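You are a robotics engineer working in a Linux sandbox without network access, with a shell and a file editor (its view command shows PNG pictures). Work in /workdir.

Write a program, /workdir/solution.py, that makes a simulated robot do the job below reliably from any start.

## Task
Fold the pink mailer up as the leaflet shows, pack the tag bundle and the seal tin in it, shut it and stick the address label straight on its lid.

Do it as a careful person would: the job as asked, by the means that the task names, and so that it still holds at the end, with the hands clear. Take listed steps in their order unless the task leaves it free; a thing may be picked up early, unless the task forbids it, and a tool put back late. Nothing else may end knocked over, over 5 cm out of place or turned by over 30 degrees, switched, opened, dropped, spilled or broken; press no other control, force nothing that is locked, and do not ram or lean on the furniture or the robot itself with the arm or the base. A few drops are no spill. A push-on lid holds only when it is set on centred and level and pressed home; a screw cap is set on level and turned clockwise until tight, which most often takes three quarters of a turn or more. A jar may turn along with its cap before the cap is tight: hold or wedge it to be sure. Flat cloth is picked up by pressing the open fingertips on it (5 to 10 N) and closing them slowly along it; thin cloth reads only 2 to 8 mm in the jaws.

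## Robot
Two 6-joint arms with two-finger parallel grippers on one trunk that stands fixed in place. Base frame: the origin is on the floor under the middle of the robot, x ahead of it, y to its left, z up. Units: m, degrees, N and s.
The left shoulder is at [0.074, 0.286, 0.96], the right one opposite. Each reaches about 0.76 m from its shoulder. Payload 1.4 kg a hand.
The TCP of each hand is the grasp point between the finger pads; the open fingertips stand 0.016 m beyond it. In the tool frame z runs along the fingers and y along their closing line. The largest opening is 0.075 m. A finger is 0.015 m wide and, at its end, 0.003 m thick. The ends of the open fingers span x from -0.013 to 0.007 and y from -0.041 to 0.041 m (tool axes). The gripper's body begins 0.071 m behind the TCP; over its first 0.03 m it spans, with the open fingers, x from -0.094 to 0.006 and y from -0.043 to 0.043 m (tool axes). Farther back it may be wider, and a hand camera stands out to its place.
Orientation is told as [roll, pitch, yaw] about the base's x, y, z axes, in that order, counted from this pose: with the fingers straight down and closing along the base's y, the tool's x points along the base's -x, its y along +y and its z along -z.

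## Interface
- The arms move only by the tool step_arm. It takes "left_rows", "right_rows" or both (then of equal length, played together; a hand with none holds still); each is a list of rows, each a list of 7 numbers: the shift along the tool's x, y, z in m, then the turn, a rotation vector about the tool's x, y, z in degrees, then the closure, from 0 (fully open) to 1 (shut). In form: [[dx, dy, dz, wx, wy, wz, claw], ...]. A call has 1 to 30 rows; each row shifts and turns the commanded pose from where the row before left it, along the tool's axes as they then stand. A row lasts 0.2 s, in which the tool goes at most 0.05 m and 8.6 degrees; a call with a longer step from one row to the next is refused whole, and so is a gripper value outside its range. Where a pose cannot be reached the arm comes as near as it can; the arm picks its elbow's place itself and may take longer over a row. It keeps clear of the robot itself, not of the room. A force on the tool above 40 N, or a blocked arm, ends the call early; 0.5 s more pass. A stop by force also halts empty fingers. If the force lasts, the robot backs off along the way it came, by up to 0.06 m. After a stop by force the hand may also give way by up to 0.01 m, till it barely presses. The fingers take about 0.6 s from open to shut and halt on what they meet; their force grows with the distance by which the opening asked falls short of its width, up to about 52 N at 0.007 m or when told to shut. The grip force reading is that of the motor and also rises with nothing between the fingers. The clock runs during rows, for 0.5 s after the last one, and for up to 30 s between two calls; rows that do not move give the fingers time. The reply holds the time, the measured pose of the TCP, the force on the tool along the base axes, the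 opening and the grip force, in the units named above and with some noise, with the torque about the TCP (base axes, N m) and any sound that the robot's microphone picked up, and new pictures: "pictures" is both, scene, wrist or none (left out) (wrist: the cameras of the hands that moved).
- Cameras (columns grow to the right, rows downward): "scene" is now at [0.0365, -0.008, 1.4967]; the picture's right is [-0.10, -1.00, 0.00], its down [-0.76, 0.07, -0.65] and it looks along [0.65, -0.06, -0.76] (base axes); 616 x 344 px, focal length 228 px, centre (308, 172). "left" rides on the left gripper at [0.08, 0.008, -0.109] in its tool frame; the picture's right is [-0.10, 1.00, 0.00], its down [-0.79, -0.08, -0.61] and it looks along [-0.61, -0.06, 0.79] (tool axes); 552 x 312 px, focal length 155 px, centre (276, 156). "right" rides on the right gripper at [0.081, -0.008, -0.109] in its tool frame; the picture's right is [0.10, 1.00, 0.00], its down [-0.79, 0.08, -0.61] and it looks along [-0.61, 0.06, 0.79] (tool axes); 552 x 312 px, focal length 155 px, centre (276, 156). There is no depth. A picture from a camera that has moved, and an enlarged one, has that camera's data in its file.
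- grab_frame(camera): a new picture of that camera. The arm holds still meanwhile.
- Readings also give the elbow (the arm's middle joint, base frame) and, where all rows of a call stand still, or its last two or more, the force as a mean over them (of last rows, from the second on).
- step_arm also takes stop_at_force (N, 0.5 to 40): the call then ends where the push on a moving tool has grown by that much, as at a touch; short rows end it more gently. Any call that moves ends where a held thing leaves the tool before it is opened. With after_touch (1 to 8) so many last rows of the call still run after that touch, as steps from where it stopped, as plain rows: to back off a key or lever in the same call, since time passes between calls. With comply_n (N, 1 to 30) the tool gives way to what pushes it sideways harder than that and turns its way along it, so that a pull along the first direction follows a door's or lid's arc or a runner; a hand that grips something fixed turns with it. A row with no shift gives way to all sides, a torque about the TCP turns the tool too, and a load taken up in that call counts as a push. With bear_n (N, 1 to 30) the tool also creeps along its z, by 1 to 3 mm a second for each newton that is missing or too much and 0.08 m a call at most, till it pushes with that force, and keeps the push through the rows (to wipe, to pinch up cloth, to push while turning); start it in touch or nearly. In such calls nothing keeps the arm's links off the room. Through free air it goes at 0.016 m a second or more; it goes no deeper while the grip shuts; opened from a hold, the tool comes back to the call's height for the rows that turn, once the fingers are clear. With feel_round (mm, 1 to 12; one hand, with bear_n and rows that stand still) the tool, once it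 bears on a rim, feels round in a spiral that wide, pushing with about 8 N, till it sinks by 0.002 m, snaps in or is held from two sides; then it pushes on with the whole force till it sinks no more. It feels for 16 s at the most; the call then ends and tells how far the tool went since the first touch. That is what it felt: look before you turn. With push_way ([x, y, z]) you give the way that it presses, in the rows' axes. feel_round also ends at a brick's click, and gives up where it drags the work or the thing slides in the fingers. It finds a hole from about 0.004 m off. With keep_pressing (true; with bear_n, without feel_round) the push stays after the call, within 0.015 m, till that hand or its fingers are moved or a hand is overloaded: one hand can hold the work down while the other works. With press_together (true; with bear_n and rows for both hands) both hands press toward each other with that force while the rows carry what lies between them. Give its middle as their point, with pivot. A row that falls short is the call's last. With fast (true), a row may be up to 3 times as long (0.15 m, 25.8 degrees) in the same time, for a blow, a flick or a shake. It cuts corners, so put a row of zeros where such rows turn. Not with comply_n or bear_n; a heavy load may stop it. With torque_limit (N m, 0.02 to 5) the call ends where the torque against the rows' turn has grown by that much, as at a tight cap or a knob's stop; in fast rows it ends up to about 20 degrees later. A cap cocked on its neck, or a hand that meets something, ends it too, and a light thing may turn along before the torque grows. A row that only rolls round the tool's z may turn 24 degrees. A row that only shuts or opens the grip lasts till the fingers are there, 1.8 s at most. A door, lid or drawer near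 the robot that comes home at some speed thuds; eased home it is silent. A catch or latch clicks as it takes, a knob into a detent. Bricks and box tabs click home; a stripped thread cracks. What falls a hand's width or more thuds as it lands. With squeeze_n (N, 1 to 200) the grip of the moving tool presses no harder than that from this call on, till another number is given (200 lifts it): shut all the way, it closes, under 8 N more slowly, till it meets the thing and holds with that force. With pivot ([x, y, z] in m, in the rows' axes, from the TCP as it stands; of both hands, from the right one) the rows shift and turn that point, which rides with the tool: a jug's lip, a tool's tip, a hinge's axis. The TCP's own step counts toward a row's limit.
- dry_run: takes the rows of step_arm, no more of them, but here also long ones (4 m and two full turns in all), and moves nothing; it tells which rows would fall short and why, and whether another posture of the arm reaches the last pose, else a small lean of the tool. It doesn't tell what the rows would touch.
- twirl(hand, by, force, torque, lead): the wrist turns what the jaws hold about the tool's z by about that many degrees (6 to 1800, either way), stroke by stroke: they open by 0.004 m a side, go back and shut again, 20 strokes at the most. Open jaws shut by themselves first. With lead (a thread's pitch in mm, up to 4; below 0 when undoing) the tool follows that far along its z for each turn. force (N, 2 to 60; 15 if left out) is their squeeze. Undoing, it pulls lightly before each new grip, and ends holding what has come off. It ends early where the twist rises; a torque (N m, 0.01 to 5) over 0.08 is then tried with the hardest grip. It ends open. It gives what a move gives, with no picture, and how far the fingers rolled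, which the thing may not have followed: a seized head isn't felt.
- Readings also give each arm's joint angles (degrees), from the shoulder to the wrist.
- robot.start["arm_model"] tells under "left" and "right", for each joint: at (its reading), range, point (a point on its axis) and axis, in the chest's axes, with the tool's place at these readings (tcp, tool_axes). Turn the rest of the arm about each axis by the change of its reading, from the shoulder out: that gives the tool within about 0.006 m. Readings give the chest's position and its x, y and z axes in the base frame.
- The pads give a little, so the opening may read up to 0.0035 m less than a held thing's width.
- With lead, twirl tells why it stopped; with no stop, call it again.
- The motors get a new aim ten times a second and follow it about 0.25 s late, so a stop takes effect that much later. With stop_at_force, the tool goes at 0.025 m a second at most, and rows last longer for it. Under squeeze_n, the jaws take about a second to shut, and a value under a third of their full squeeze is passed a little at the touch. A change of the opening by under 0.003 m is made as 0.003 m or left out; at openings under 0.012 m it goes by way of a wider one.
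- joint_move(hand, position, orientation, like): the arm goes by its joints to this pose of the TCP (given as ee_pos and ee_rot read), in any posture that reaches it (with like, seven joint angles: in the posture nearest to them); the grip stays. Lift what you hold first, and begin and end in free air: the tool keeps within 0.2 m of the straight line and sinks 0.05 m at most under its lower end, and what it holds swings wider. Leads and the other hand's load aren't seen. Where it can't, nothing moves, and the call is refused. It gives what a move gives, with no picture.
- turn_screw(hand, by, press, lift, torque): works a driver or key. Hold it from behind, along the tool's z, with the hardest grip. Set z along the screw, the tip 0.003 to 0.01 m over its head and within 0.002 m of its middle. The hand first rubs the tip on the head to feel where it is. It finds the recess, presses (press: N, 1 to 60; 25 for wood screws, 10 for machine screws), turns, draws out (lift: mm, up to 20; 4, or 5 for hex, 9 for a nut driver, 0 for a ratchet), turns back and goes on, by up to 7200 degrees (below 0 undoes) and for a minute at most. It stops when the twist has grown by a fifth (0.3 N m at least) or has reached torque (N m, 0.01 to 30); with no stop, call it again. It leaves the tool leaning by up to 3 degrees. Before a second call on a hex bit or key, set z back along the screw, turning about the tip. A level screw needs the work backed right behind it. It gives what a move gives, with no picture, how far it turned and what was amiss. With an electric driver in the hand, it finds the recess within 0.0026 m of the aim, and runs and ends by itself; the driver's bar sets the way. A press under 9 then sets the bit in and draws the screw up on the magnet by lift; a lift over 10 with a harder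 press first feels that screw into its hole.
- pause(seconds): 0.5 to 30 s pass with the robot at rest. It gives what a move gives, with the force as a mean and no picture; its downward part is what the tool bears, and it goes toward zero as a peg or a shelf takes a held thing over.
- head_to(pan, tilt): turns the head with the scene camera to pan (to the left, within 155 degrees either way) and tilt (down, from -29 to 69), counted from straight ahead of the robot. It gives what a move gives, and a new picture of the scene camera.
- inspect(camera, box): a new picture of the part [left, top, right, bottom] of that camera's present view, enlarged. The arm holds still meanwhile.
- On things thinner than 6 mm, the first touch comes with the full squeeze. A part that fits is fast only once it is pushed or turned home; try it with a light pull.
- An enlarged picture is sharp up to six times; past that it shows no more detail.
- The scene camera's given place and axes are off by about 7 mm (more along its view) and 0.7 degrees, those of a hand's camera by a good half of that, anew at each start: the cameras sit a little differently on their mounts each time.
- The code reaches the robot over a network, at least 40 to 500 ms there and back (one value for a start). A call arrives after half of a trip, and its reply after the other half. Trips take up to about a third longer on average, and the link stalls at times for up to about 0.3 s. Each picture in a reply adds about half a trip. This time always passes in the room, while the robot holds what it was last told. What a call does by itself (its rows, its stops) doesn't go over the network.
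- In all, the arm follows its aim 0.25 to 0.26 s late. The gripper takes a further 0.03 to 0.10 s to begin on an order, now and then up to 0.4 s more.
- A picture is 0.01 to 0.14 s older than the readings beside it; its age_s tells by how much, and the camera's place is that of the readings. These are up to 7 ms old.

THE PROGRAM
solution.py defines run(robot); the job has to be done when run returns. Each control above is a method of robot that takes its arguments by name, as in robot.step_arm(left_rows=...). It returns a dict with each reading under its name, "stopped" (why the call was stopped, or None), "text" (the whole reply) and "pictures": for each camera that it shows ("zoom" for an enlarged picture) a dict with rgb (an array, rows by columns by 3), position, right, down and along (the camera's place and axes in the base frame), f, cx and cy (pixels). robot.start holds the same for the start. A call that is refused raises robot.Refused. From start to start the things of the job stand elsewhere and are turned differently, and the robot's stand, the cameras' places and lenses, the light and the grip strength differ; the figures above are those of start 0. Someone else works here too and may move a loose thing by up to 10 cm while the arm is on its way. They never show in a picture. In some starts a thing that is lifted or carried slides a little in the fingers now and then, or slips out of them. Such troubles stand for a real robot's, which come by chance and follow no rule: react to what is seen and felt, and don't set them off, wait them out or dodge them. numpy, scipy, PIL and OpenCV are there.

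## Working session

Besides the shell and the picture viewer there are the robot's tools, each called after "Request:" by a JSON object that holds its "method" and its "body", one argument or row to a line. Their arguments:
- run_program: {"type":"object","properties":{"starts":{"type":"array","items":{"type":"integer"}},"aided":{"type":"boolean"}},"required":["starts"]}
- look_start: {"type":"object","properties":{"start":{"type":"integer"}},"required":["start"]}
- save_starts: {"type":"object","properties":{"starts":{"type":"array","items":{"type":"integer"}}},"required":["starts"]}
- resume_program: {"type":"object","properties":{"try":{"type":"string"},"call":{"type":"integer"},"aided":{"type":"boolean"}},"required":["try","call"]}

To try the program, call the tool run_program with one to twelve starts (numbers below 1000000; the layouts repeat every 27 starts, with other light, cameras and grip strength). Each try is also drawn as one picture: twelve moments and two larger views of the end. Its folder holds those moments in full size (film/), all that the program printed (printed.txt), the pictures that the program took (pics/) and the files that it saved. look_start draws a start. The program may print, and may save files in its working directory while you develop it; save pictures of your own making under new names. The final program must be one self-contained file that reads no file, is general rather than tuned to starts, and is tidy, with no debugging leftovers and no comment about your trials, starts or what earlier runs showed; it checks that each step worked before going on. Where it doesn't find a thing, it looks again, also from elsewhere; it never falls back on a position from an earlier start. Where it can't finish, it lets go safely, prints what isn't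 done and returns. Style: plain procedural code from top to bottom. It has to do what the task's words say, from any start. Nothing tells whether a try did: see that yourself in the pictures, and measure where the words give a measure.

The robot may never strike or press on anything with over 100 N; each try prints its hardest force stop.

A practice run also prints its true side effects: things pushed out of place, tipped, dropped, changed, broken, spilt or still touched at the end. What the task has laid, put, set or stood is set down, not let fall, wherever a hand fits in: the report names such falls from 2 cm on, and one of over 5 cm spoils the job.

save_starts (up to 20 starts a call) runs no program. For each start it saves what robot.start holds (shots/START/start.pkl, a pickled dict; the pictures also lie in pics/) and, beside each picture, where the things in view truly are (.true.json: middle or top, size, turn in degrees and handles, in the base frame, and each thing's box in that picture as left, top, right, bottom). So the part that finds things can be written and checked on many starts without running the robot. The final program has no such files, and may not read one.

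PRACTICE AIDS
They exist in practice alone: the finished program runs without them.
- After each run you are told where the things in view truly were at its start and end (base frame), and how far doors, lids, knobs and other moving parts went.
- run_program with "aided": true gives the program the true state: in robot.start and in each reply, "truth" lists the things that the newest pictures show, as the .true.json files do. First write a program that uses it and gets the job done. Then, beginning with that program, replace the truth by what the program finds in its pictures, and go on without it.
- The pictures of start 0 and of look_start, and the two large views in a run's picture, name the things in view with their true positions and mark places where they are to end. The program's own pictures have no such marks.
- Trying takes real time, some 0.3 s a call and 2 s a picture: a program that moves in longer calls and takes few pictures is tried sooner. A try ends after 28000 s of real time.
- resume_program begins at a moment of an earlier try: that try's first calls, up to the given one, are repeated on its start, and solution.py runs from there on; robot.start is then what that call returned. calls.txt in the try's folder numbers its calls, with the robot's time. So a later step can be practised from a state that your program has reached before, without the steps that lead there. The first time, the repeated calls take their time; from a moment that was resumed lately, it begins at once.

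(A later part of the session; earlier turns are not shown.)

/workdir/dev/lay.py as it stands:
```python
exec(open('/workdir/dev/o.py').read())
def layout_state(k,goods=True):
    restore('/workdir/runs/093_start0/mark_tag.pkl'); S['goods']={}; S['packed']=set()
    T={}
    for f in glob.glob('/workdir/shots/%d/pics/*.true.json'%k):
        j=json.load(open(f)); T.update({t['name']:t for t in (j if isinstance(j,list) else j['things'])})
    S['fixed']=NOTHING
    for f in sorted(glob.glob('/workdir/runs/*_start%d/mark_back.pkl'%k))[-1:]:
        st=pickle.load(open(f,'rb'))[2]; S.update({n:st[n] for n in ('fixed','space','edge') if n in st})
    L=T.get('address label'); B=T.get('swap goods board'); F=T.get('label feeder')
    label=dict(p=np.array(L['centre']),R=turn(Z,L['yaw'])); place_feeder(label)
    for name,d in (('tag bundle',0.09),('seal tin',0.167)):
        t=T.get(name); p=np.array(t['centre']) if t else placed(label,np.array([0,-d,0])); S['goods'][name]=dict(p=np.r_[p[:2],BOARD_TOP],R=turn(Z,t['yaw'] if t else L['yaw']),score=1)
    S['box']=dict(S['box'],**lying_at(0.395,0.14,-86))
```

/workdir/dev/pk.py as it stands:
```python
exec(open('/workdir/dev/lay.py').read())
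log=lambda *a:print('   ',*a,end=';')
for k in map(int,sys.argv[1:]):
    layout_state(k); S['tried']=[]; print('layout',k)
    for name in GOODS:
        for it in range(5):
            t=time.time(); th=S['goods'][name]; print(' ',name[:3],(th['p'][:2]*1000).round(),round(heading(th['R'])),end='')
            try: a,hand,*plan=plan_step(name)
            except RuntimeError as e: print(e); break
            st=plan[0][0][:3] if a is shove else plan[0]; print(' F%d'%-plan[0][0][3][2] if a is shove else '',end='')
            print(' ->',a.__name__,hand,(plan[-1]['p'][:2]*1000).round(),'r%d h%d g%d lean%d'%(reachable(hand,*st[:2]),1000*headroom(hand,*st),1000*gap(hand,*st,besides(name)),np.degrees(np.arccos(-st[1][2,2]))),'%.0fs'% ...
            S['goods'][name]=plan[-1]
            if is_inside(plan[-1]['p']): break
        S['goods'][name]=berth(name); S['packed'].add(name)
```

```bash
cd /workdir; for s in 58 75; do echo "=== $s"; awk -F'[][]' '$2>=75' runs/102_start$s/log.txt | grep -v "look\|address\|peek\|relay" | sed -E 's/array//; s/ +/ /g' | cut -c1-110 | head -$([ $s = 58 ] && echo 52 || echo 90); done
```

```text
=== 58
[75] #### tag t=104 real=116
[76] sight tag bundle [505. 269. 759.] 172 0.02 (([ 635., -149., 768.]), 81.0, 0)
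[76] == pack the tag bundle
[80] sight tag bundle [ 637. -152. 768.] 82 1.09 (([ 635., -149., 768.]), 81.0, 0)
[80] sight seal tin [ 711. -160. 776.] 0 1.91 (([ 712., -161., 767.]), 81.0, 0)
[80] direct inf
[80] shove 8.5 now 24.6
[85] sight tag bundle [ 644. -153. 768.] 82 0.48 (([ 635., -149., 768.]), 81.0, 0)
[89] touch right -8
[95] shove right lag [ 1 -1 0] push 4.6
[101] sight tag bundle [ 636. -183. 768.] 82 1.12 (([ 634., -180., 768.]), 81.0, 0)
[101] sight seal tin [ 711. -160. 776.] 0 1.91 (([ 712., -161., 767.]), 81.0, 0)
[101] direct inf
[101] pack the tag bundle cost 15.1
[106] sight tag bundle [ 636. -183. 768.] 82 1.15 (([ 634., -180., 768.]), 81.0, 0)
[110] touch right -8
[110] pick right lag [-4 3 0] push 3.0
[111] load tag bundle 0.0425
[113] load tag bundle 0.0425
[118] load tag bundle 0.0425
[119] touch right -4
[122] direct inf
[122] pack the tag bundle cost 6.0
[127] sight tag bundle [ 510. -404. 759.] 47 1.19 (([ 506., -403., 759.]), 47.0, 0)
[131] touch right -6
[131] pick right lag [2 5 0] push 3.0
[132] load tag bundle 0.0418
[134] load tag bundle 0.0418
[139] load tag bundle 0.0418
[141] touch right -5
[144] direct inf
[144] pack the tag bundle cost 6.0
[147] sight tag bundle [ 508. -413. 759.] 115 1.20 (([ 505., -417., 759.]), -65.0, 0)
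[151] touch right -5
[151] pick right lag [-5 2 0] push 3.0
[152] load tag bundle 0.0414
[154] load tag bundle 0.0414
[159] load tag bundle 0.0414
[161] touch right -5
[164] direct inf
[164] pack the tag bundle cost 6.0
[169] sight tag bundle [ 508. -410. 759.] 115 1.19 (([ 505., -414., 759.]), -65.0, 0)
[173] touch right -5
[173] pick right lag [-3 2 0] push 3.0
[174] load tag bundle 0.0418
[176] load tag bundle 0.0418
[181] load tag bundle 0.0418
[182] touch right 1
[185] direct inf
[185] pack the tag bundle cost 6.0
[190] sight tag bundle [ 510. -414. 759.] 115 1.19 (([ 507., -418., 759.]), -66.0, 0)
[194] touch right -5
=== 75
[76] #### tag t=108 real=122
[77] sight tag bundle [467. 142. 760.] 121 0.02 (([645., -75., 768.]), 109.0, 0)
[77] == pack the tag bundle
[81] sight tag bundle [639. -70. 768.] 107 1.15 (([645., -75., 768.]), 109.0, 0)
[81] sight seal tin [706. -42. 776.] 0 1.91 (([718., -50., 767.]), 109.0, 0)
[81] direct 88.5
[81] shove 11.2 now 83.8
[87] sight tag bundle [666. -87. 768.] 122 0.84 (([645., -75., 768.]), 109.0, 0)
[91] sight tag bundle [633. -71. 768.] 107 1.15 (([645., -75., 768.]), 109.0, 0)
[91] sight seal tin [698. -45. 776.] 0 1.88 (([718., -50., 767.]), 109.0, 0)
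[97] touch left 0
[103] shove left lag [ 3 4 17] push 4.8
[109] sight tag bundle [620. -13. 759.] 104 0.23 (([641., -65., 768.]), 108.0, 0)
[109] sight tag bundle [629. -62. 768.] 107 1.13 (([641., -65., 768.]), 108.0, 0)
[109] sight seal tin [698. -45. 776.] 0 1.88 (([718., -50., 767.]), 109.0, 0)
[109] direct 42.9
[109] shove 10.3 now 37.8
[114] sight tag bundle [560. -93. 768.] 140 0.44 (([641., -65., 768.]), 108.0, 0)
[116] touch left 1
[122] shove left lag [ 3 6 17] push 5.2
[128] sight tag bundle [615. 64. 759.] 151 0.00 (([628., -6., 768.]), 108.0, 0)
[128] sight tag bundle [609. -20. 768.] 16 0.83 (([628., -6., 768.]), 108.0, 0)
[128] sight seal tin [698. -45. 776.] 0 1.89 (([718., -50., 767.]), 109.0, 0)
[128] direct 35.2
[128] shove 8.2 now 31.1
[134] sight tag bundle [635. -4. 768.] 92 0.86 (([628., -6., 768.]), 108.0, 0)
[138] sight tag bundle [609. -20. 768.] 16 0.84 (([628., -6., 768.]), 108.0, 0)
[138] sight seal tin [698. -45. 776.] 0 1.89 (([718., -50., 767.]), 109.0, 0)
[145] touch left -1
[151] shove left lag [ 5 5 15] push 5.7
[157] sight tag bundle [545. 2. 759.] 142 0.07 (([599., 26., 764.]), 109.0, 8)
[157] sight tag bundle [653. -26. 768.] 166 0.15 (([599., 26., 764.]), 109.0, 8)
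[157] sight tag bundle [342. -60. 759.] 98 0.43 (([599., 26., 764.]), 109.0, 8)
[157] sight tag bundle [726. -84. 768.] 121 0.24 (([599., 26., 764.]), 109.0, 8)
[157] sight seal tin [698. -45. 776.] 0 1.90 (([717., -50., 767.]), 109.0, 0)
[161] sight tag bundle [489. -3. 759.] 44 0.01 (([599., 26., 764.]), 109.0, 8)
[161] sight tag bundle [ 609. -133. 768.] 105 0.17 (([599., 26., 764.]), 109.0, 8)
[161] sight tag bundle [593. 37. 759.] 115 0.85 (([599., 26., 764.]), 109.0, 8)
[161] sight seal tin [702. -46. 776.] 0 1.90 (([717., -50., 767.]), 109.0, 0)
[161] direct 3.2
[161] pack the tag bundle cost 3.2
[167] sight tag bundle [602. -3. 768.] 103 1.12 (([599., 26., 764.]), 109.0, 8)
[171] sight tag bundle [607. -25. 768.] -2 0.08 (([599., 26., 764.]), 109.0, 8)
[171] sight tag bundle [681. -38. 768.] 105 0.15 (([599., 26., 764.]), 109.0, 8)
[171] sight tag bundle [727. -84. 768.] 121 0.23 (([599., 26., 764.]), 109.0, 8)
[171] sight tag bundle [727. -84. 768.] 121 0.23 (([599., 26., 764.]), 109.0, 8)
[171] sight seal tin [698. -45. 776.] 0 1.89 (([717., -50., 767.]), 109.0, 0)
[175] sight tag bundle [593. 36. 759.] 115 0.91 (([599., 26., 764.]), 109.0, 8)
[175] sight seal tin [701. -46. 776.] 0 1.90 (([717., -50., 767.]), 109.0, 0)
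[182] touch left 0
[182] pick left lag [0 2 0] push 3.0
[183] load tag bundle 0.0421
[185] load tag bundle 0.0421
[190] load tag bundle 0.0421
[191] touch left 1
[197] sight tag bundle [434. 257. 760.] 2 0.84 (([442., 249., 761.]), 179.0, 0)
[197] #### sea t=324 real=368
[198] sight seal tin [329. 130. 767.] 0 0.00 (([718., -50., 767.]), 109.0, 0)
[198] == pack the seal tin
[199] sight tag bundle [434. 257. 760.] 2 0.84 (([442., 249., 761.]), 179.0, 0)
[203] sight seal tin [706. -42. 776.] 0 1.92 (([718., -50., 767.]), 109.0, 0)
[203] direct 161.8
[203] shove 55.7 now 157.7
[209] sight seal tin [710. -48. 776.] 0 1.78 (([718., -50., 767.]), 109.0, 0)
[212] touch left 0
[218] shove left lag [-1 0 -1] push 0.9
[224] sight seal tin [706. -79. 776.] 0 1.85 (([724., -86., 767.]), 116.0, 0)
[224] direct 47.4
[224] shove 59.2 now 43.3
[224] pack the seal tin cost 47.4
[231] sight seal tin [701. -89. 776.] 0 1.32 (([724., -86., 767.]), 116.0, 0)
[234] !! reach right [ 0.714 -0.077 0.761] 10.81232667346682 -0.000719095445797957
[235] touch right -11
[235] pick right lag [-3 0 0] push 3.0
[235] !! reach right [ 0.714 -0.077 0.761] 10.81232667346682 -0.000719095445797957
[236] stopped: stopped in row 6 (right hand): the held thing left the tool; the commanded pose is now the
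[237] load seal tin 0.0
[237] SNAG pack the seal tin : the seal tin is not in the jaws
[237] !! reach right [ 0.714 -0.077 0.761] 10.81232667346682 -0.000719095445797957
[242] sight seal tin [328. 130. 767.] 0 0.00 (([746., -72., 767.]), 126.0, 0)
[242] == pack the seal tin
[243] sight tag bundle [433. 257. 760.] 2 0.84 (([442., 249., 761.]), 179.0, 0)
[247] sight seal tin [734. -63. 776.] 0 1.97 (([746., -72., 767.]), 126.0, 0)
[247] direct inf
[247] shove 207.8 now 198.0
[247] pack the seal tin cost inf
[247] SNAG pack the seal tin : found no room to pack the seal tin
[253] sight seal tin [329. 130. 767.] 0 0.00 (([746., -72., 767.]), 126.0, 0)
[253] == pack the seal tin
[254] sight tag bundle [434. 257. 760.] 2 0.84 (([442., 249., 761.]), 179.0, 0)
```

```bash
cd /workdir; python3 dev/pk.py 21 4 24 26 2>&1 | cut -c1-200; for s in 51 53 67; do echo "=== $s"; awk -F'[][]' '$2>=75' runs/102_start$s/log.txt | grep -v "look\|address\|peek\|relay\|load\|pack the" | sed -E 's/array//; s/ +/ /g; s/sight //; s/(tag) bundle|seal (tin)/\1\2/; s/\.//g' | cut -c1-70 | awk '{$1="";printf "%s;",$0}' | cut -c1-1500; echo; done; grep -h "real=" runs/102_start*/log.txt | tail -20 | tr '\n' ' '; ls -la --time-style=full-iso runs/102_start*/film.png | awk '{print $7,$9}'
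```

```text
layout 21
  tag [645. -75.] 109    direct 125.9;    relay inf;    shove 89.0 now 118.6; F0 -> shove right [635. -47.] r6 h25 g-1 lean51 3s
  tag [635. -47.] 109    direct 81.3;    relay inf;    shove 42.3 now 70.5; F4 -> shove right [625. -18.] r15 h62 g0 lean39 4s
  tag [625. -18.] 109    direct 33.5;    relay inf;    shove 19.4 now 26.5; F4 -> shove left [599.  -5.] r8 h62 g13 lean39 5s
  tag [599.  -5.] 109    direct 17.5;    pack the tag bundle cost 17.5; -> transfer left [393. 175.] r17 h45 g5 lean37 0s
  sea [718. -50.] 109    direct inf;    relay inf;    shove 96.1 now 198.0; F0 -> shove right [676.  73.] r10 h38 g4 lean51 1s
  sea [676.  73.] 109    direct 81.1;    relay inf;    shove 47.6 now 73.2; F0 -> shove right [666. 101.] r12 h28 g5 lean51 3s
  sea [666. 101.] 109    direct 42.1;    relay inf;    shove 33.3 now 35.5; F0 -> shove right [656. 130.] r9 h27 g-1 lean51 3s
  sea [656. 130.] 109    direct 21.2;    pack the seal tin cost 21.2; -> transfer left [397. 114.] r10 h33 g2 lean37 0s
layout 4
  tag [ 636. -149.] 81    direct 63.5;    relay 34.5;    shove 8.6 now 31.3; F4 -> shove right [ 627. -208.] r21 h61 g17 lean39 4s
  tag [ 627. -208.] 81    direct 13.8;    pack the tag bundle cost 13.8; -> transfer right [393. 175.] r22 h26 g12 lean45 0s
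  sea [ 712. -161.] 81    direct 44.2;    relay 37.7;    shove 28.6 now 34.2; F0 -> shove right [ 703. -220.] r2 h49 g9 lean39 2s
  sea [ 703. -220.] 81    direct 12.8;    pack the seal tin cost 12.8; -> transfer right [397. 114.] r16 h23 g27 lean45 0s
layout 24
  tag [ 670. -143.] 163    direct 33.1;    relay 22.7;    pack the tag bundle cost 28.7; -> transfer right [540. -80.] r12 h28 g7 lean45 1s
  tag [540. -80.] 25    direct 3.1;    pack the tag bundle cost 3.1; -> transfer right [393. 175.] r62 h52 g42 lean29 0s
  sea [693. -69.] 163    direct 44.2;    relay 37.7;    shove 21.8 now 34.2; F0 -> shove right [684. -98.] r17 h15 g11 lean65 2s
  sea [684. -98.] 163    direct 17.6;    pack the seal tin cost 17.6; -> transfer right [397. 114.] r12 h23 g9 lean45 0s
layout 26
  tag [ 648. -276.] 87    direct 97.6;    relay 85.0;    shove 49.6 now 81.4; F4 -> shove right [ 646. -306.] r37 h33 g5 lean51 4s
  tag [ 646. -306.] 87    direct 72.9;    relay 43.0;    shove 27.6 now 40.4; F4 -> shove right [ 624. -326.] r34 h33 g15 lean51 4s
  tag [ 624. -326.] 87    direct 55.9;    relay 25.9;    shove 19.8 now 22.3; F4 -> shove right [ 617. -456.] r46 h49 g15 lean39 4s
  tag [ 617. -456.] 87    direct 35.0;    relay 15.0;    pack the tag bundle cost 21.0; -> transfer right [420. -80.] r14 h18 g9 lean24 1s
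  tag [420. -80.] -19    direct 3.0;    pack the tag bundle cost 3.0; -> transfer left [393. 175.] r28 h47 g39 lean15 0s
  sea [ 725. -280.] 87    direct 44.2;    relay 37.7;    shove 37.3 now 34.2;    pack the seal tin cost 43.7; -> transfer right [540. -80.] r11 h9 g18 lean53 2s
  sea [540. -80.] 25    direct 4.4;    pack the seal tin cost 4.4; -> transfer right [397. 114.] r39 h51 g37 lean22 0s
=== 51
 #### tag t=106 real=121; tag [476 278 760] 6 000 (([ 670, -143, 768]), 1630, 0); tag [ 671 -178 768] 160 101 (([ 670, -143, 768]), 1630, 0); tin [ 690 -108 776] 0 194 (([693, -69, 767]), 1630, 0); direct inf; tag [ 670 -177 768] 160 106 (([ 670, -143, 768]), 1630, 0); touch right -10; pick right lag [-1 5 1] push 30; touch right -12; direct 55; tag [506 -90 759] 32 093 (([470, -65, 759]), -1480, 0); touch left 3; pick left lag [ 1 1 -3] push 30; touch left -1; tag [460 245 760] 167 087 (([436, 265, 761]), 1680, 0); #### sea t=196 real=224; tin [362 107 767] 0 000 (([693, -69, 767]), 1630, 0); tag [460 245 760] 167 087 (([436, 265, 761]), 1680, 0); tin [ 690 -108 776] 0 192 (([693, -69, 767]), 1630, 0); direct 145; tin [ 679 -107 776] 0 151 (([693, -69, 767]), 1630, 0); touch right -11; pick right lag [-2 7 1] push 30; touch right 0; tin [454 183 768] 0 173 (([439, 203, 760]), -1680, 0); FINISHED real=284;

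=== 53
 #### tag t=109 real=119; tag [438 126 760] 4 017 (([ 648, -276, 768]), 870, 0); tag [ 636 -280 768] 88 112 (([ 648, -276, 768]), 870, 0); tin [ 711 -279 776] 0 191 (([ 725, -280, 767]), 870, 0); direct 668; shove 340 now 630; tag [ 642 -281 768] 84 094 (([ 648, -276, 768]), 870, 0); touch right -7; shove right lag [0 0 0] push 46; !! reach right [ 0639 -0324 0832] -05978064246640713 010246790375; tag [ 639 -289 768] 86 115 (([ 650, -285, 768]), 860, 0); tin [ 712 -279 776] 0 191 (([ 725, -281, 767]), 870, 0); direct 645; shove 250 now 607; tag [ 644 -285 768] 88 084 (([ 650, -285, 768]), 860, 0); touch right -7; shove right lag [ 4 9 15] push 43; tag [ 638 -292 768] 86 115 (([ 650, -288, 768]), 860, 0); tin [ 711 -279 776] 0 191 (([ 725, -281, 767]), 870, 0); direct 633; shove 252 now 599; tag [ 643 -295 768] 88 068 (([ 650, -288, 768]), 860, 0); touch right -7; shove right lag [-2 -5 0] push 53; tag [ 638 -304 768] 88 114 (([ 651, -299, 768]), 860, 0); tin [ 711 -279 776] 0 190 (([ 725, -281, 767]), 870, 0); direct 527; shove 334 now 482; tag [ 641 -305 768] 88 083 (([ 651, -299, 768]), 860, 0); touch right -8; shove right lag [ 2 -5 14] push 61; tag [ 613 -491 759] -9 000 (([ 651, -302, 768]), 860, 0); tag [ 640 -306 768] 88 116 (([ 651, -302, 768]), 860, 0); tin [ 711 -279 776] 0 191 (([ 725, -281, 767]), 870, 0); direct 552; shove 316 now 508; tag [ 639 -306 768] 84 105 (([ 651, -302, 768]), 860, 0); touch right -7; shove right lag [-2 -1 -1] push 51; tag [ 629 -318 768]

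=== 67
 #### tag t=120 real=128; tag [436 270 759] 168 005 (([ 602, -255, 768]), 50, 0); tag [ 606 -239 768] 7 105 (([ 602, -255, 768]), 50, 0); tin [ 617 -315 776] 0 184 (([ 609, -332, 767]), 50, 0); direct inf; tag [ 604 -239 768] 7 111 (([ 602, -255, 768]), 50, 0); touch right -9; pick right lag [-5 6 0] push 30; touch right -5; direct 00; tag [424 10 759] 36 101 (([426, 0, 760]), 320, 2); touch left 0; pick left lag [1 1 0] push 30; touch left -1; tag [414 240 760] 137 077 (([418, 226, 761]), -400, 0); #### sea t=221 real=250; tin [294 112 767] 0 000 (([ 609, -332, 767]), 50, 0); tag [414 240 760] 137 077 (([418, 226, 761]), -400, 0); tin [ 617 -315 776] 0 189 (([ 609, -332, 767]), 50, 0); direct 16; tin [ 609 -318 776] 0 166 (([ 609, -332, 767]), 50, 0); touch right -9; pick right lag [-5 5 0] push 30; touch right -4; tin [379 194 768] 0 159 (([384, 183, 760]), 430, 0); FINISHED real=318;

[0] #### ready  t=0 real=0 [75] #### tag  t=106 real=121 [127] #### sea  t=196 real=224 [157] FINISHED real=284 [0] #### ready  t=0 real=0 [75] #### tag  t=109 real=119 [218] #### sea  t=346 real=391 [269] FINISHED real=481 [0] #### ready  t=0 real=0 [75] #### tag  t=104 real=116 [0] #### ready  t=0 real=0 [76] #### tag  t=120 real=128 [127] #### sea  t=221 real=250 [158] FINISHED real=318 [0] #### ready  t=0 real=0 [76] #### tag  t=108 real=122 [197] #### sea  t=324 real=368 00:00:00.000000000 runs/102_start51/film.png
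00:00:00.000000000 runs/102_start53/film.png
00:00:00.000000000 runs/102_start58/film.png
00:00:00.000000000 runs/102_start67/film.png
00:00:00.000000000 runs/102_start75/film.png
```

```bash
cd /workdir; wc -l src/*; cat src/a_base.py src/b_arm.py
```

```text
    37 src/a_base.py
   136 src/b_arm.py
    82 src/c_box.py
   118 src/d_see.py
    89 src/e_plan.py
    53 src/f_cal.py
   112 src/g_room.py
   215 src/h_acts.py
   346 src/i_fold.py
   167 src/j_pack.py
    67 src/k_shut.py
    84 src/l_label.py
     8 src/m_run.py
  1514 total
"""Fold the pink mailer, pack it, shut it and label it.

The mailer is modelled as hinged panels. After every step the model is fitted
to a picture of the head camera, and the step is repeated if it did not work.

Lengths are in m and angles in degrees. Places on the mailer are in mm, in the
axes of the flat blank: x to its right, y from the front wall to the lid.
A stance is (fingertip, tool axes, closure) and may add the force to push with.
"""
import re
import cv2
import numpy as np
from scipy.ndimage import distance_transform_edt,map_coordinates
from scipy.optimize import least_squares
from scipy.spatial.distance import cdist
from scipy.spatial.transform import Rotation
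X,Y,Z=np.eye(3)
DESK=0.750
# All that is known of the robot, the mailer and the room.
S={}
#= Geometry
def turn(axis,degrees):
    angle=np.radians(degrees); x,y,z=axis; cross=np.array([[0,-z,y],[z,0,-x],[-y,x,0.]])
    return np.eye(3)+np.sin(angle)*cross+(1-np.cos(angle))*cross@cross
def rotation(vector): return Rotation.from_rotvec(np.radians(vector)).as_matrix()
def rotation_vector(R): return Rotation.from_matrix(R).as_rotvec(degrees=True)
def heading(R): return np.degrees(np.arctan2(R[1,0],R[0,0]))
def wrapped(angle,period=360): return (angle+period/2)%period-period/2
def unit(vector): return np.asarray(vector,float)/np.linalg.norm(vector)
def ramp(value,low,high): return np.clip((value-low)/(high-low),0,1)
def between(a,b,share):
    """The pose that lies this share of the way from pose a to pose b."""
    return a[0]+share*(b[0]-a[0]),a[1]@rotation(share*rotation_vector(a[1].T@b[1]))
def sample(image,uv): return map_coordinates(image,[uv[...,1],uv[...,0]],order=1,cval=0.)
def thick(points,radius=0.):
    """Points as balls: rows of x, y, z and radius."""
    return np.concatenate([points,np.broadcast_to(radius,points.shape[:-1])[...,None]],-1)
#= The arms
HANDS=('left','right')
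OTHER={'left':'right','right':'left'}
SIDE={'left':1,'right':-1}
DOWN=np.diag([-1.,1,-1])
AHEAD=np.array([[0.,0,1],[0,1,0],[-1,0,0]])
TIP=np.array([0,0,0.016])
WRIST_TO_TCP=np.array([0.0441,0,0.1663])
LOW=np.array([-140,-85,-86,-87,-87,-117.])
HIGH=np.array([140,115,83,87,87,117.])
# How far friction keeps each joint behind its aim, and its stiffness in N m a degree.
FRICTION=np.array([0.22,0.6,0.42,0.28,0.42,0.42])
STIFFNESS=np.radians([80,80,80,10,10,10.])
# An arm's flaws: six joint offsets, three sags, the first joint's play, the camera's mount.
USUAL_FLAWS=np.r_[np.zeros(6),0.15,0.4,0,-0.2,np.zeros(6)]
FLAW_SPREAD=np.r_[0.8,1.5,1.5,2,2,2.5,0.15,0.3,0.4,0.06,[0.003]*3,[0.35]*3]
def shoulder(hand): return np.array([0.06,0.3*SIDE[hand],0.96])
def links(hand,q):
    """Elbow, wrist, the wrist's last joint and the tool axes at these joint angles."""
    upper,fore,pitch=np.radians(np.cumsum(q[1:4])); swing=turn(Z,q[0])
    elbow=np.array([0.02+0.264*np.sin(upper),0,0.264*np.cos(upper)])
    wrist=elbow+[0.245*np.cos(fore)+0.06*np.sin(fore),0,0.06*np.cos(fore)-0.245*np.sin(fore)]
    centre=wrist+[0.074*np.cos(pitch),0,-0.074*np.sin(pitch)]
    R=swing@turn(Y,np.degrees(pitch))@turn(Z,q[4])@turn(X,q[5])@AHEAD
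    return *(shoulder(hand)+swing@point for point in (elbow,wrist,centre)),R
def tip_pose(hand,q):
    *_,centre,R=links(hand,q)
    return centre+R@(WRIST_TO_TCP+TIP),R
def solve(hand,tip,R):
    """Joint angles for one or many poses, and how far the elbow is stretched (1 is straight)."""
    d=tip-R@(WRIST_TO_TCP+TIP)-shoulder(hand); swing=np.arctan2(d[...,1],d[...,0]); c,s=np.cos(swing)[...,None],np.sin(swing)[...,None]
    out,across=c*R[...,0,:]+s*R[...,1,:],c*R[...,1,:]-s*R[...,0,:]
    pitch=(np.arctan2(-R[...,2,2],out[...,2])+1.6)%(2*np.pi)-1.6; yaw=np.arcsin(np.clip(across[...,2],-1,1)); roll=np.arctan2(across[...,0],across[...,1])
    far=np.hypot(d[...,0],d[...,1])-0.02-0.074*np.cos(pitch); high=d[...,2]+0.074*np.sin(pitch); fore=np.hypot(0.245,0.06)
    stretch=(far**2+high**2-0.264**2-fore**2)/(2*0.264*fore); bend=np.arccos(np.clip(stretch,-1,1))
    upper=np.arctan2(far,high)-np.arctan2(fore*np.sin(bend),0.264+fore*np.cos(bend)); elbow=bend-np.arctan2(0.245,0.06)
    return np.degrees(np.stack([swing,upper,elbow,pitch-upper-elbow,yaw,roll],-1)),stretch
def joints(hand,tip,R): return solve(hand,tip,R)[0]
def reachable(hand,tip,R):
    """Degrees left to the nearest limit of the arm; negative where it cannot reach."""
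    q,stretch=solve(hand,tip,R)
    return np.minimum(np.minimum(q-LOW,HIGH-q).min(-1),(0.96-stretch)*100)
def jacobian(hand,q):
    """The fingertip's shift for each radian of each joint."""
    return np.array([tip_pose(hand,q+step)[0]-tip_pose(hand,q)[0] for step in 0.01*np.eye(6)]).T/np.radians(0.01)
def true_joints(hand,q,flaws,sense):
    """Where the joints truly are when they read q, after moving in this sense."""
    elbow,wrist,centre,R=links(hand,q); swing=turn(Z,q[0]); body=centre+0.065*R[:,2]
    at_wrist=9.81*(0.8*centre+0.7*body-1.5*wrist)@swing[:,0]; at_elbow=at_wrist+9.81*2*(wrist-elbow)@swing[:,0]
    at_yaw=-6.9*(body-centre)@np.cross(Z,swing@turn(Y,q[1:4].sum())@Z)
    return q+flaws[:6]+[flaws[9]*sense[0],0,*flaws[6:9]*[at_elbow,at_wrist,at_yaw],0]
def reading(hand):
    R=Rotation.from_euler('xyz',S['reply'][hand+'_ee_rot'],degrees=True).as_matrix()@DOWN
    return S['reply'][hand+'_ee_pos']+R@TIP,R
def where(hand):
    arm=S[hand]
    return tip_pose(hand,true_joints(hand,joints(hand,*reading(hand)),arm['flaws'],arm['sense']))
def wanted(hand,tip,R):
    """The joint readings at which the fingertip truly has this pose."""
    arm=S[hand]; q=target=joints(hand,tip,R)
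    for _ in range(2): q=q+target-true_joints(hand,q,arm['flaws'],arm['sense'])
    return q
def take_stock(hand):
    """Plan on from where the hand is."""
    S[hand].update(told=reading(hand),q=joints(hand,*reading(hand)),goal=where(hand),push=np.zeros(3))
def begin(robot):
    S.update(robot=robot,reply=robot.start,heard='',seen=True,locked=set(),packed=set(),goods={},tried=[],room=NOTHING)
    for hand in HANDS:
        S[hand]=dict(claw=0.,sense=np.zeros(6),bias=np.zeros(6),flaws=USUAL_FLAWS,grip=None,load=None,leans=0); take_stock(hand)
def aim(hand,q,claw):
    """The command that brings the soft joints to q, against friction and the wanted push."""
    arm=S[hand]
    if arm['push'].any():
        J=jacobian(hand,q); give=arm['push']@J/STIFFNESS; q=q+give*min(1,0.085/np.linalg.norm(J@np.radians(give)))
    arm.update(sense=np.clip(arm['sense']+(q-arm['q'])/0.25,-1,1),q=q,claw=claw)
    return *tip_pose(hand,np.clip(q+arm['bias']+FRICTION*arm['sense'],LOW-0.8,HIGH+0.8)),claw
def row(a,b,claw):
    shift=(b[0]-b[1]@TIP-a[0]+a[1]@TIP)@a[1]
    return [*map(float,shift),*map(float,rotation_vector(a[1].T@b[1])),float(claw)]
def row_count(a,b):
    whole=row(a,b,0)
    return 1+int(max(np.linalg.norm(whole[:3])/0.046,np.linalg.norm(whole[3:6])/8.5))
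def play(aims,hold=0,**options):
    """Send the hands' aims in calls of up to 30 rows, and rest on the last for hold rows."""
    total=max(map(len,aims.values()))+hold; done=0; spare=8; slower=1
    while done<total:
        rows={hand:[] for hand in aims}; owners=[]
        for k in range(done,total):
            goals={hand:line[min(k,len(line)-1)] for hand,line in aims.items()}; count=slower*max(row_count(S[hand]['told'],goal) for hand,goal in goals.items()); slower=1
            if owners and len(owners)+count>30: break
            for hand,goal in goals.items():
                poses=[between(S[hand]['told'],goal,share) for share in np.linspace(0,1,count+1)]
                rows[hand]+=[row(a,b,goal[2]) for a,b in zip(poses,poses[1:])]; S[hand]['told']=goal[:2]
            owners+=[k]*count
        try: reply=S['reply']=S['robot'].step_arm(**{hand+'_rows':rows[hand] for hand in rows},**options); done=owners[-1]+1
        except S['robot'].Refused as refusal: reply=dict(text='',stopped=str(refusal))
        S['heard']+=' '.join(re.findall('heard: .*',reply['text']))
        short=re.search(r'row (\d+): [^;]*; short by ([\d.]+) m and ([\d.]+) deg',reply['text']); slipped=re.search(r'row (\d+).*left the tool',str(reply['stopped']))
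        if slipped or (short and not reply['stopped'] and float(short[2])<0.012 and float(short[3])<8 and spare):
            # Card that slides off a finger, or a near miss, ends the call and resets both hands' aims.
            log_if(short,'SHORT',short and short[0])
            for hand in HANDS: aims.setdefault(hand,[(*S[hand]['told'],S[hand]['claw'])]); S[hand]['told']=reading(hand)
            done=owners[min(int((slipped or short)[1]),len(owners))-1]+(not slipped); spare-=not slipped; slower=3
        elif reply['stopped'] or 'out of reach' in reply['text']:
            log('STOP',[line for line in reply['text'].split('\n') if 'reach' in line])
            for hand in HANDS: take_stock(hand)
            raise RuntimeError('the arms were stopped: %s'%(reply['stopped'] or 'out of reach'))
def move(ways,step=0.025,swing=6,hold=0,by_joints=False,**options):
    """Take each hand through a stance or a list of them; None keeps a part as it is."""
    ways={hand:way if isinstance(way,list) else [way] for hand,way in ways.items()}; aims={hand:[] for hand in ways}
    for k in range(max(map(len,ways.values()))):
        legs={}
        for hand,way in ways.items():
            arm=S[hand]; stance=way[min(k,len(way)-1)]; tip,R,claw=(old if new is None else new for old,new in zip((*arm['goal'],arm['claw']),stance))
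            legs[hand]=(arm['goal'],(tip,R),claw,stance[3] if len(stance)>3 else np.zeros(3))
            log_if(reachable(hand,tip,R)<0 or headroom(hand,tip,R,claw)<0.002,'!! reach',hand,tip,reachable(hand,tip,R),headroom(hand,tip,R,claw))
        count=int(np.ceil(max(max(np.linalg.norm(b[0]-a[0])/step,np.linalg.norm(rotation_vector(a[1].T@b[1]))/swing,1) for a,b,*_ in legs.values())))
        for hand,(a,b,claw,push) in legs.items():
            arm=S[hand]; first,last,old_push=arm['q'],wanted(hand,*b),arm['push']; parts=max(count,int(np.abs(last-first).max()/swing)*by_joints)
            for share in np.arange(1,parts+1)/parts:
                arm['push']=old_push+share*(push-old_push)
                aims[hand].append(aim(hand,first+share*(last-first) if by_joints else wanted(hand,*between(a,b,share)),claw))
            arm['goal']=b
    play(aims,hold,**options)
def settle(hand,tries=1):
    """In free air, take out what the joints still fall short."""
    arm=S[hand]
    for _ in range(tries):
        if np.linalg.norm(where(hand)[0]-arm['goal'][0])<0.001: break
        q=wanted(hand,*arm['goal']); error=q-joints(hand,*reading(hand)); clear=np.abs(error)>0.12
        arm['bias']=np.clip(arm['bias']+np.where(clear&(error*arm['sense']<0),0.6,1)*error,-3,3); arm['q']=q-2*error*clear
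        play({hand:[aim(hand,q,arm['claw'])]})
def lag(hand): return S[hand]['goal'][0]-where(hand)[0]
def opening(hand): return S['reply'][hand+'_finger_gap']
def closure(width): return float(np.clip(1-width/0.075,0,1))
def wait(seconds): S['reply']=S['robot'].pause(seconds=seconds)
```

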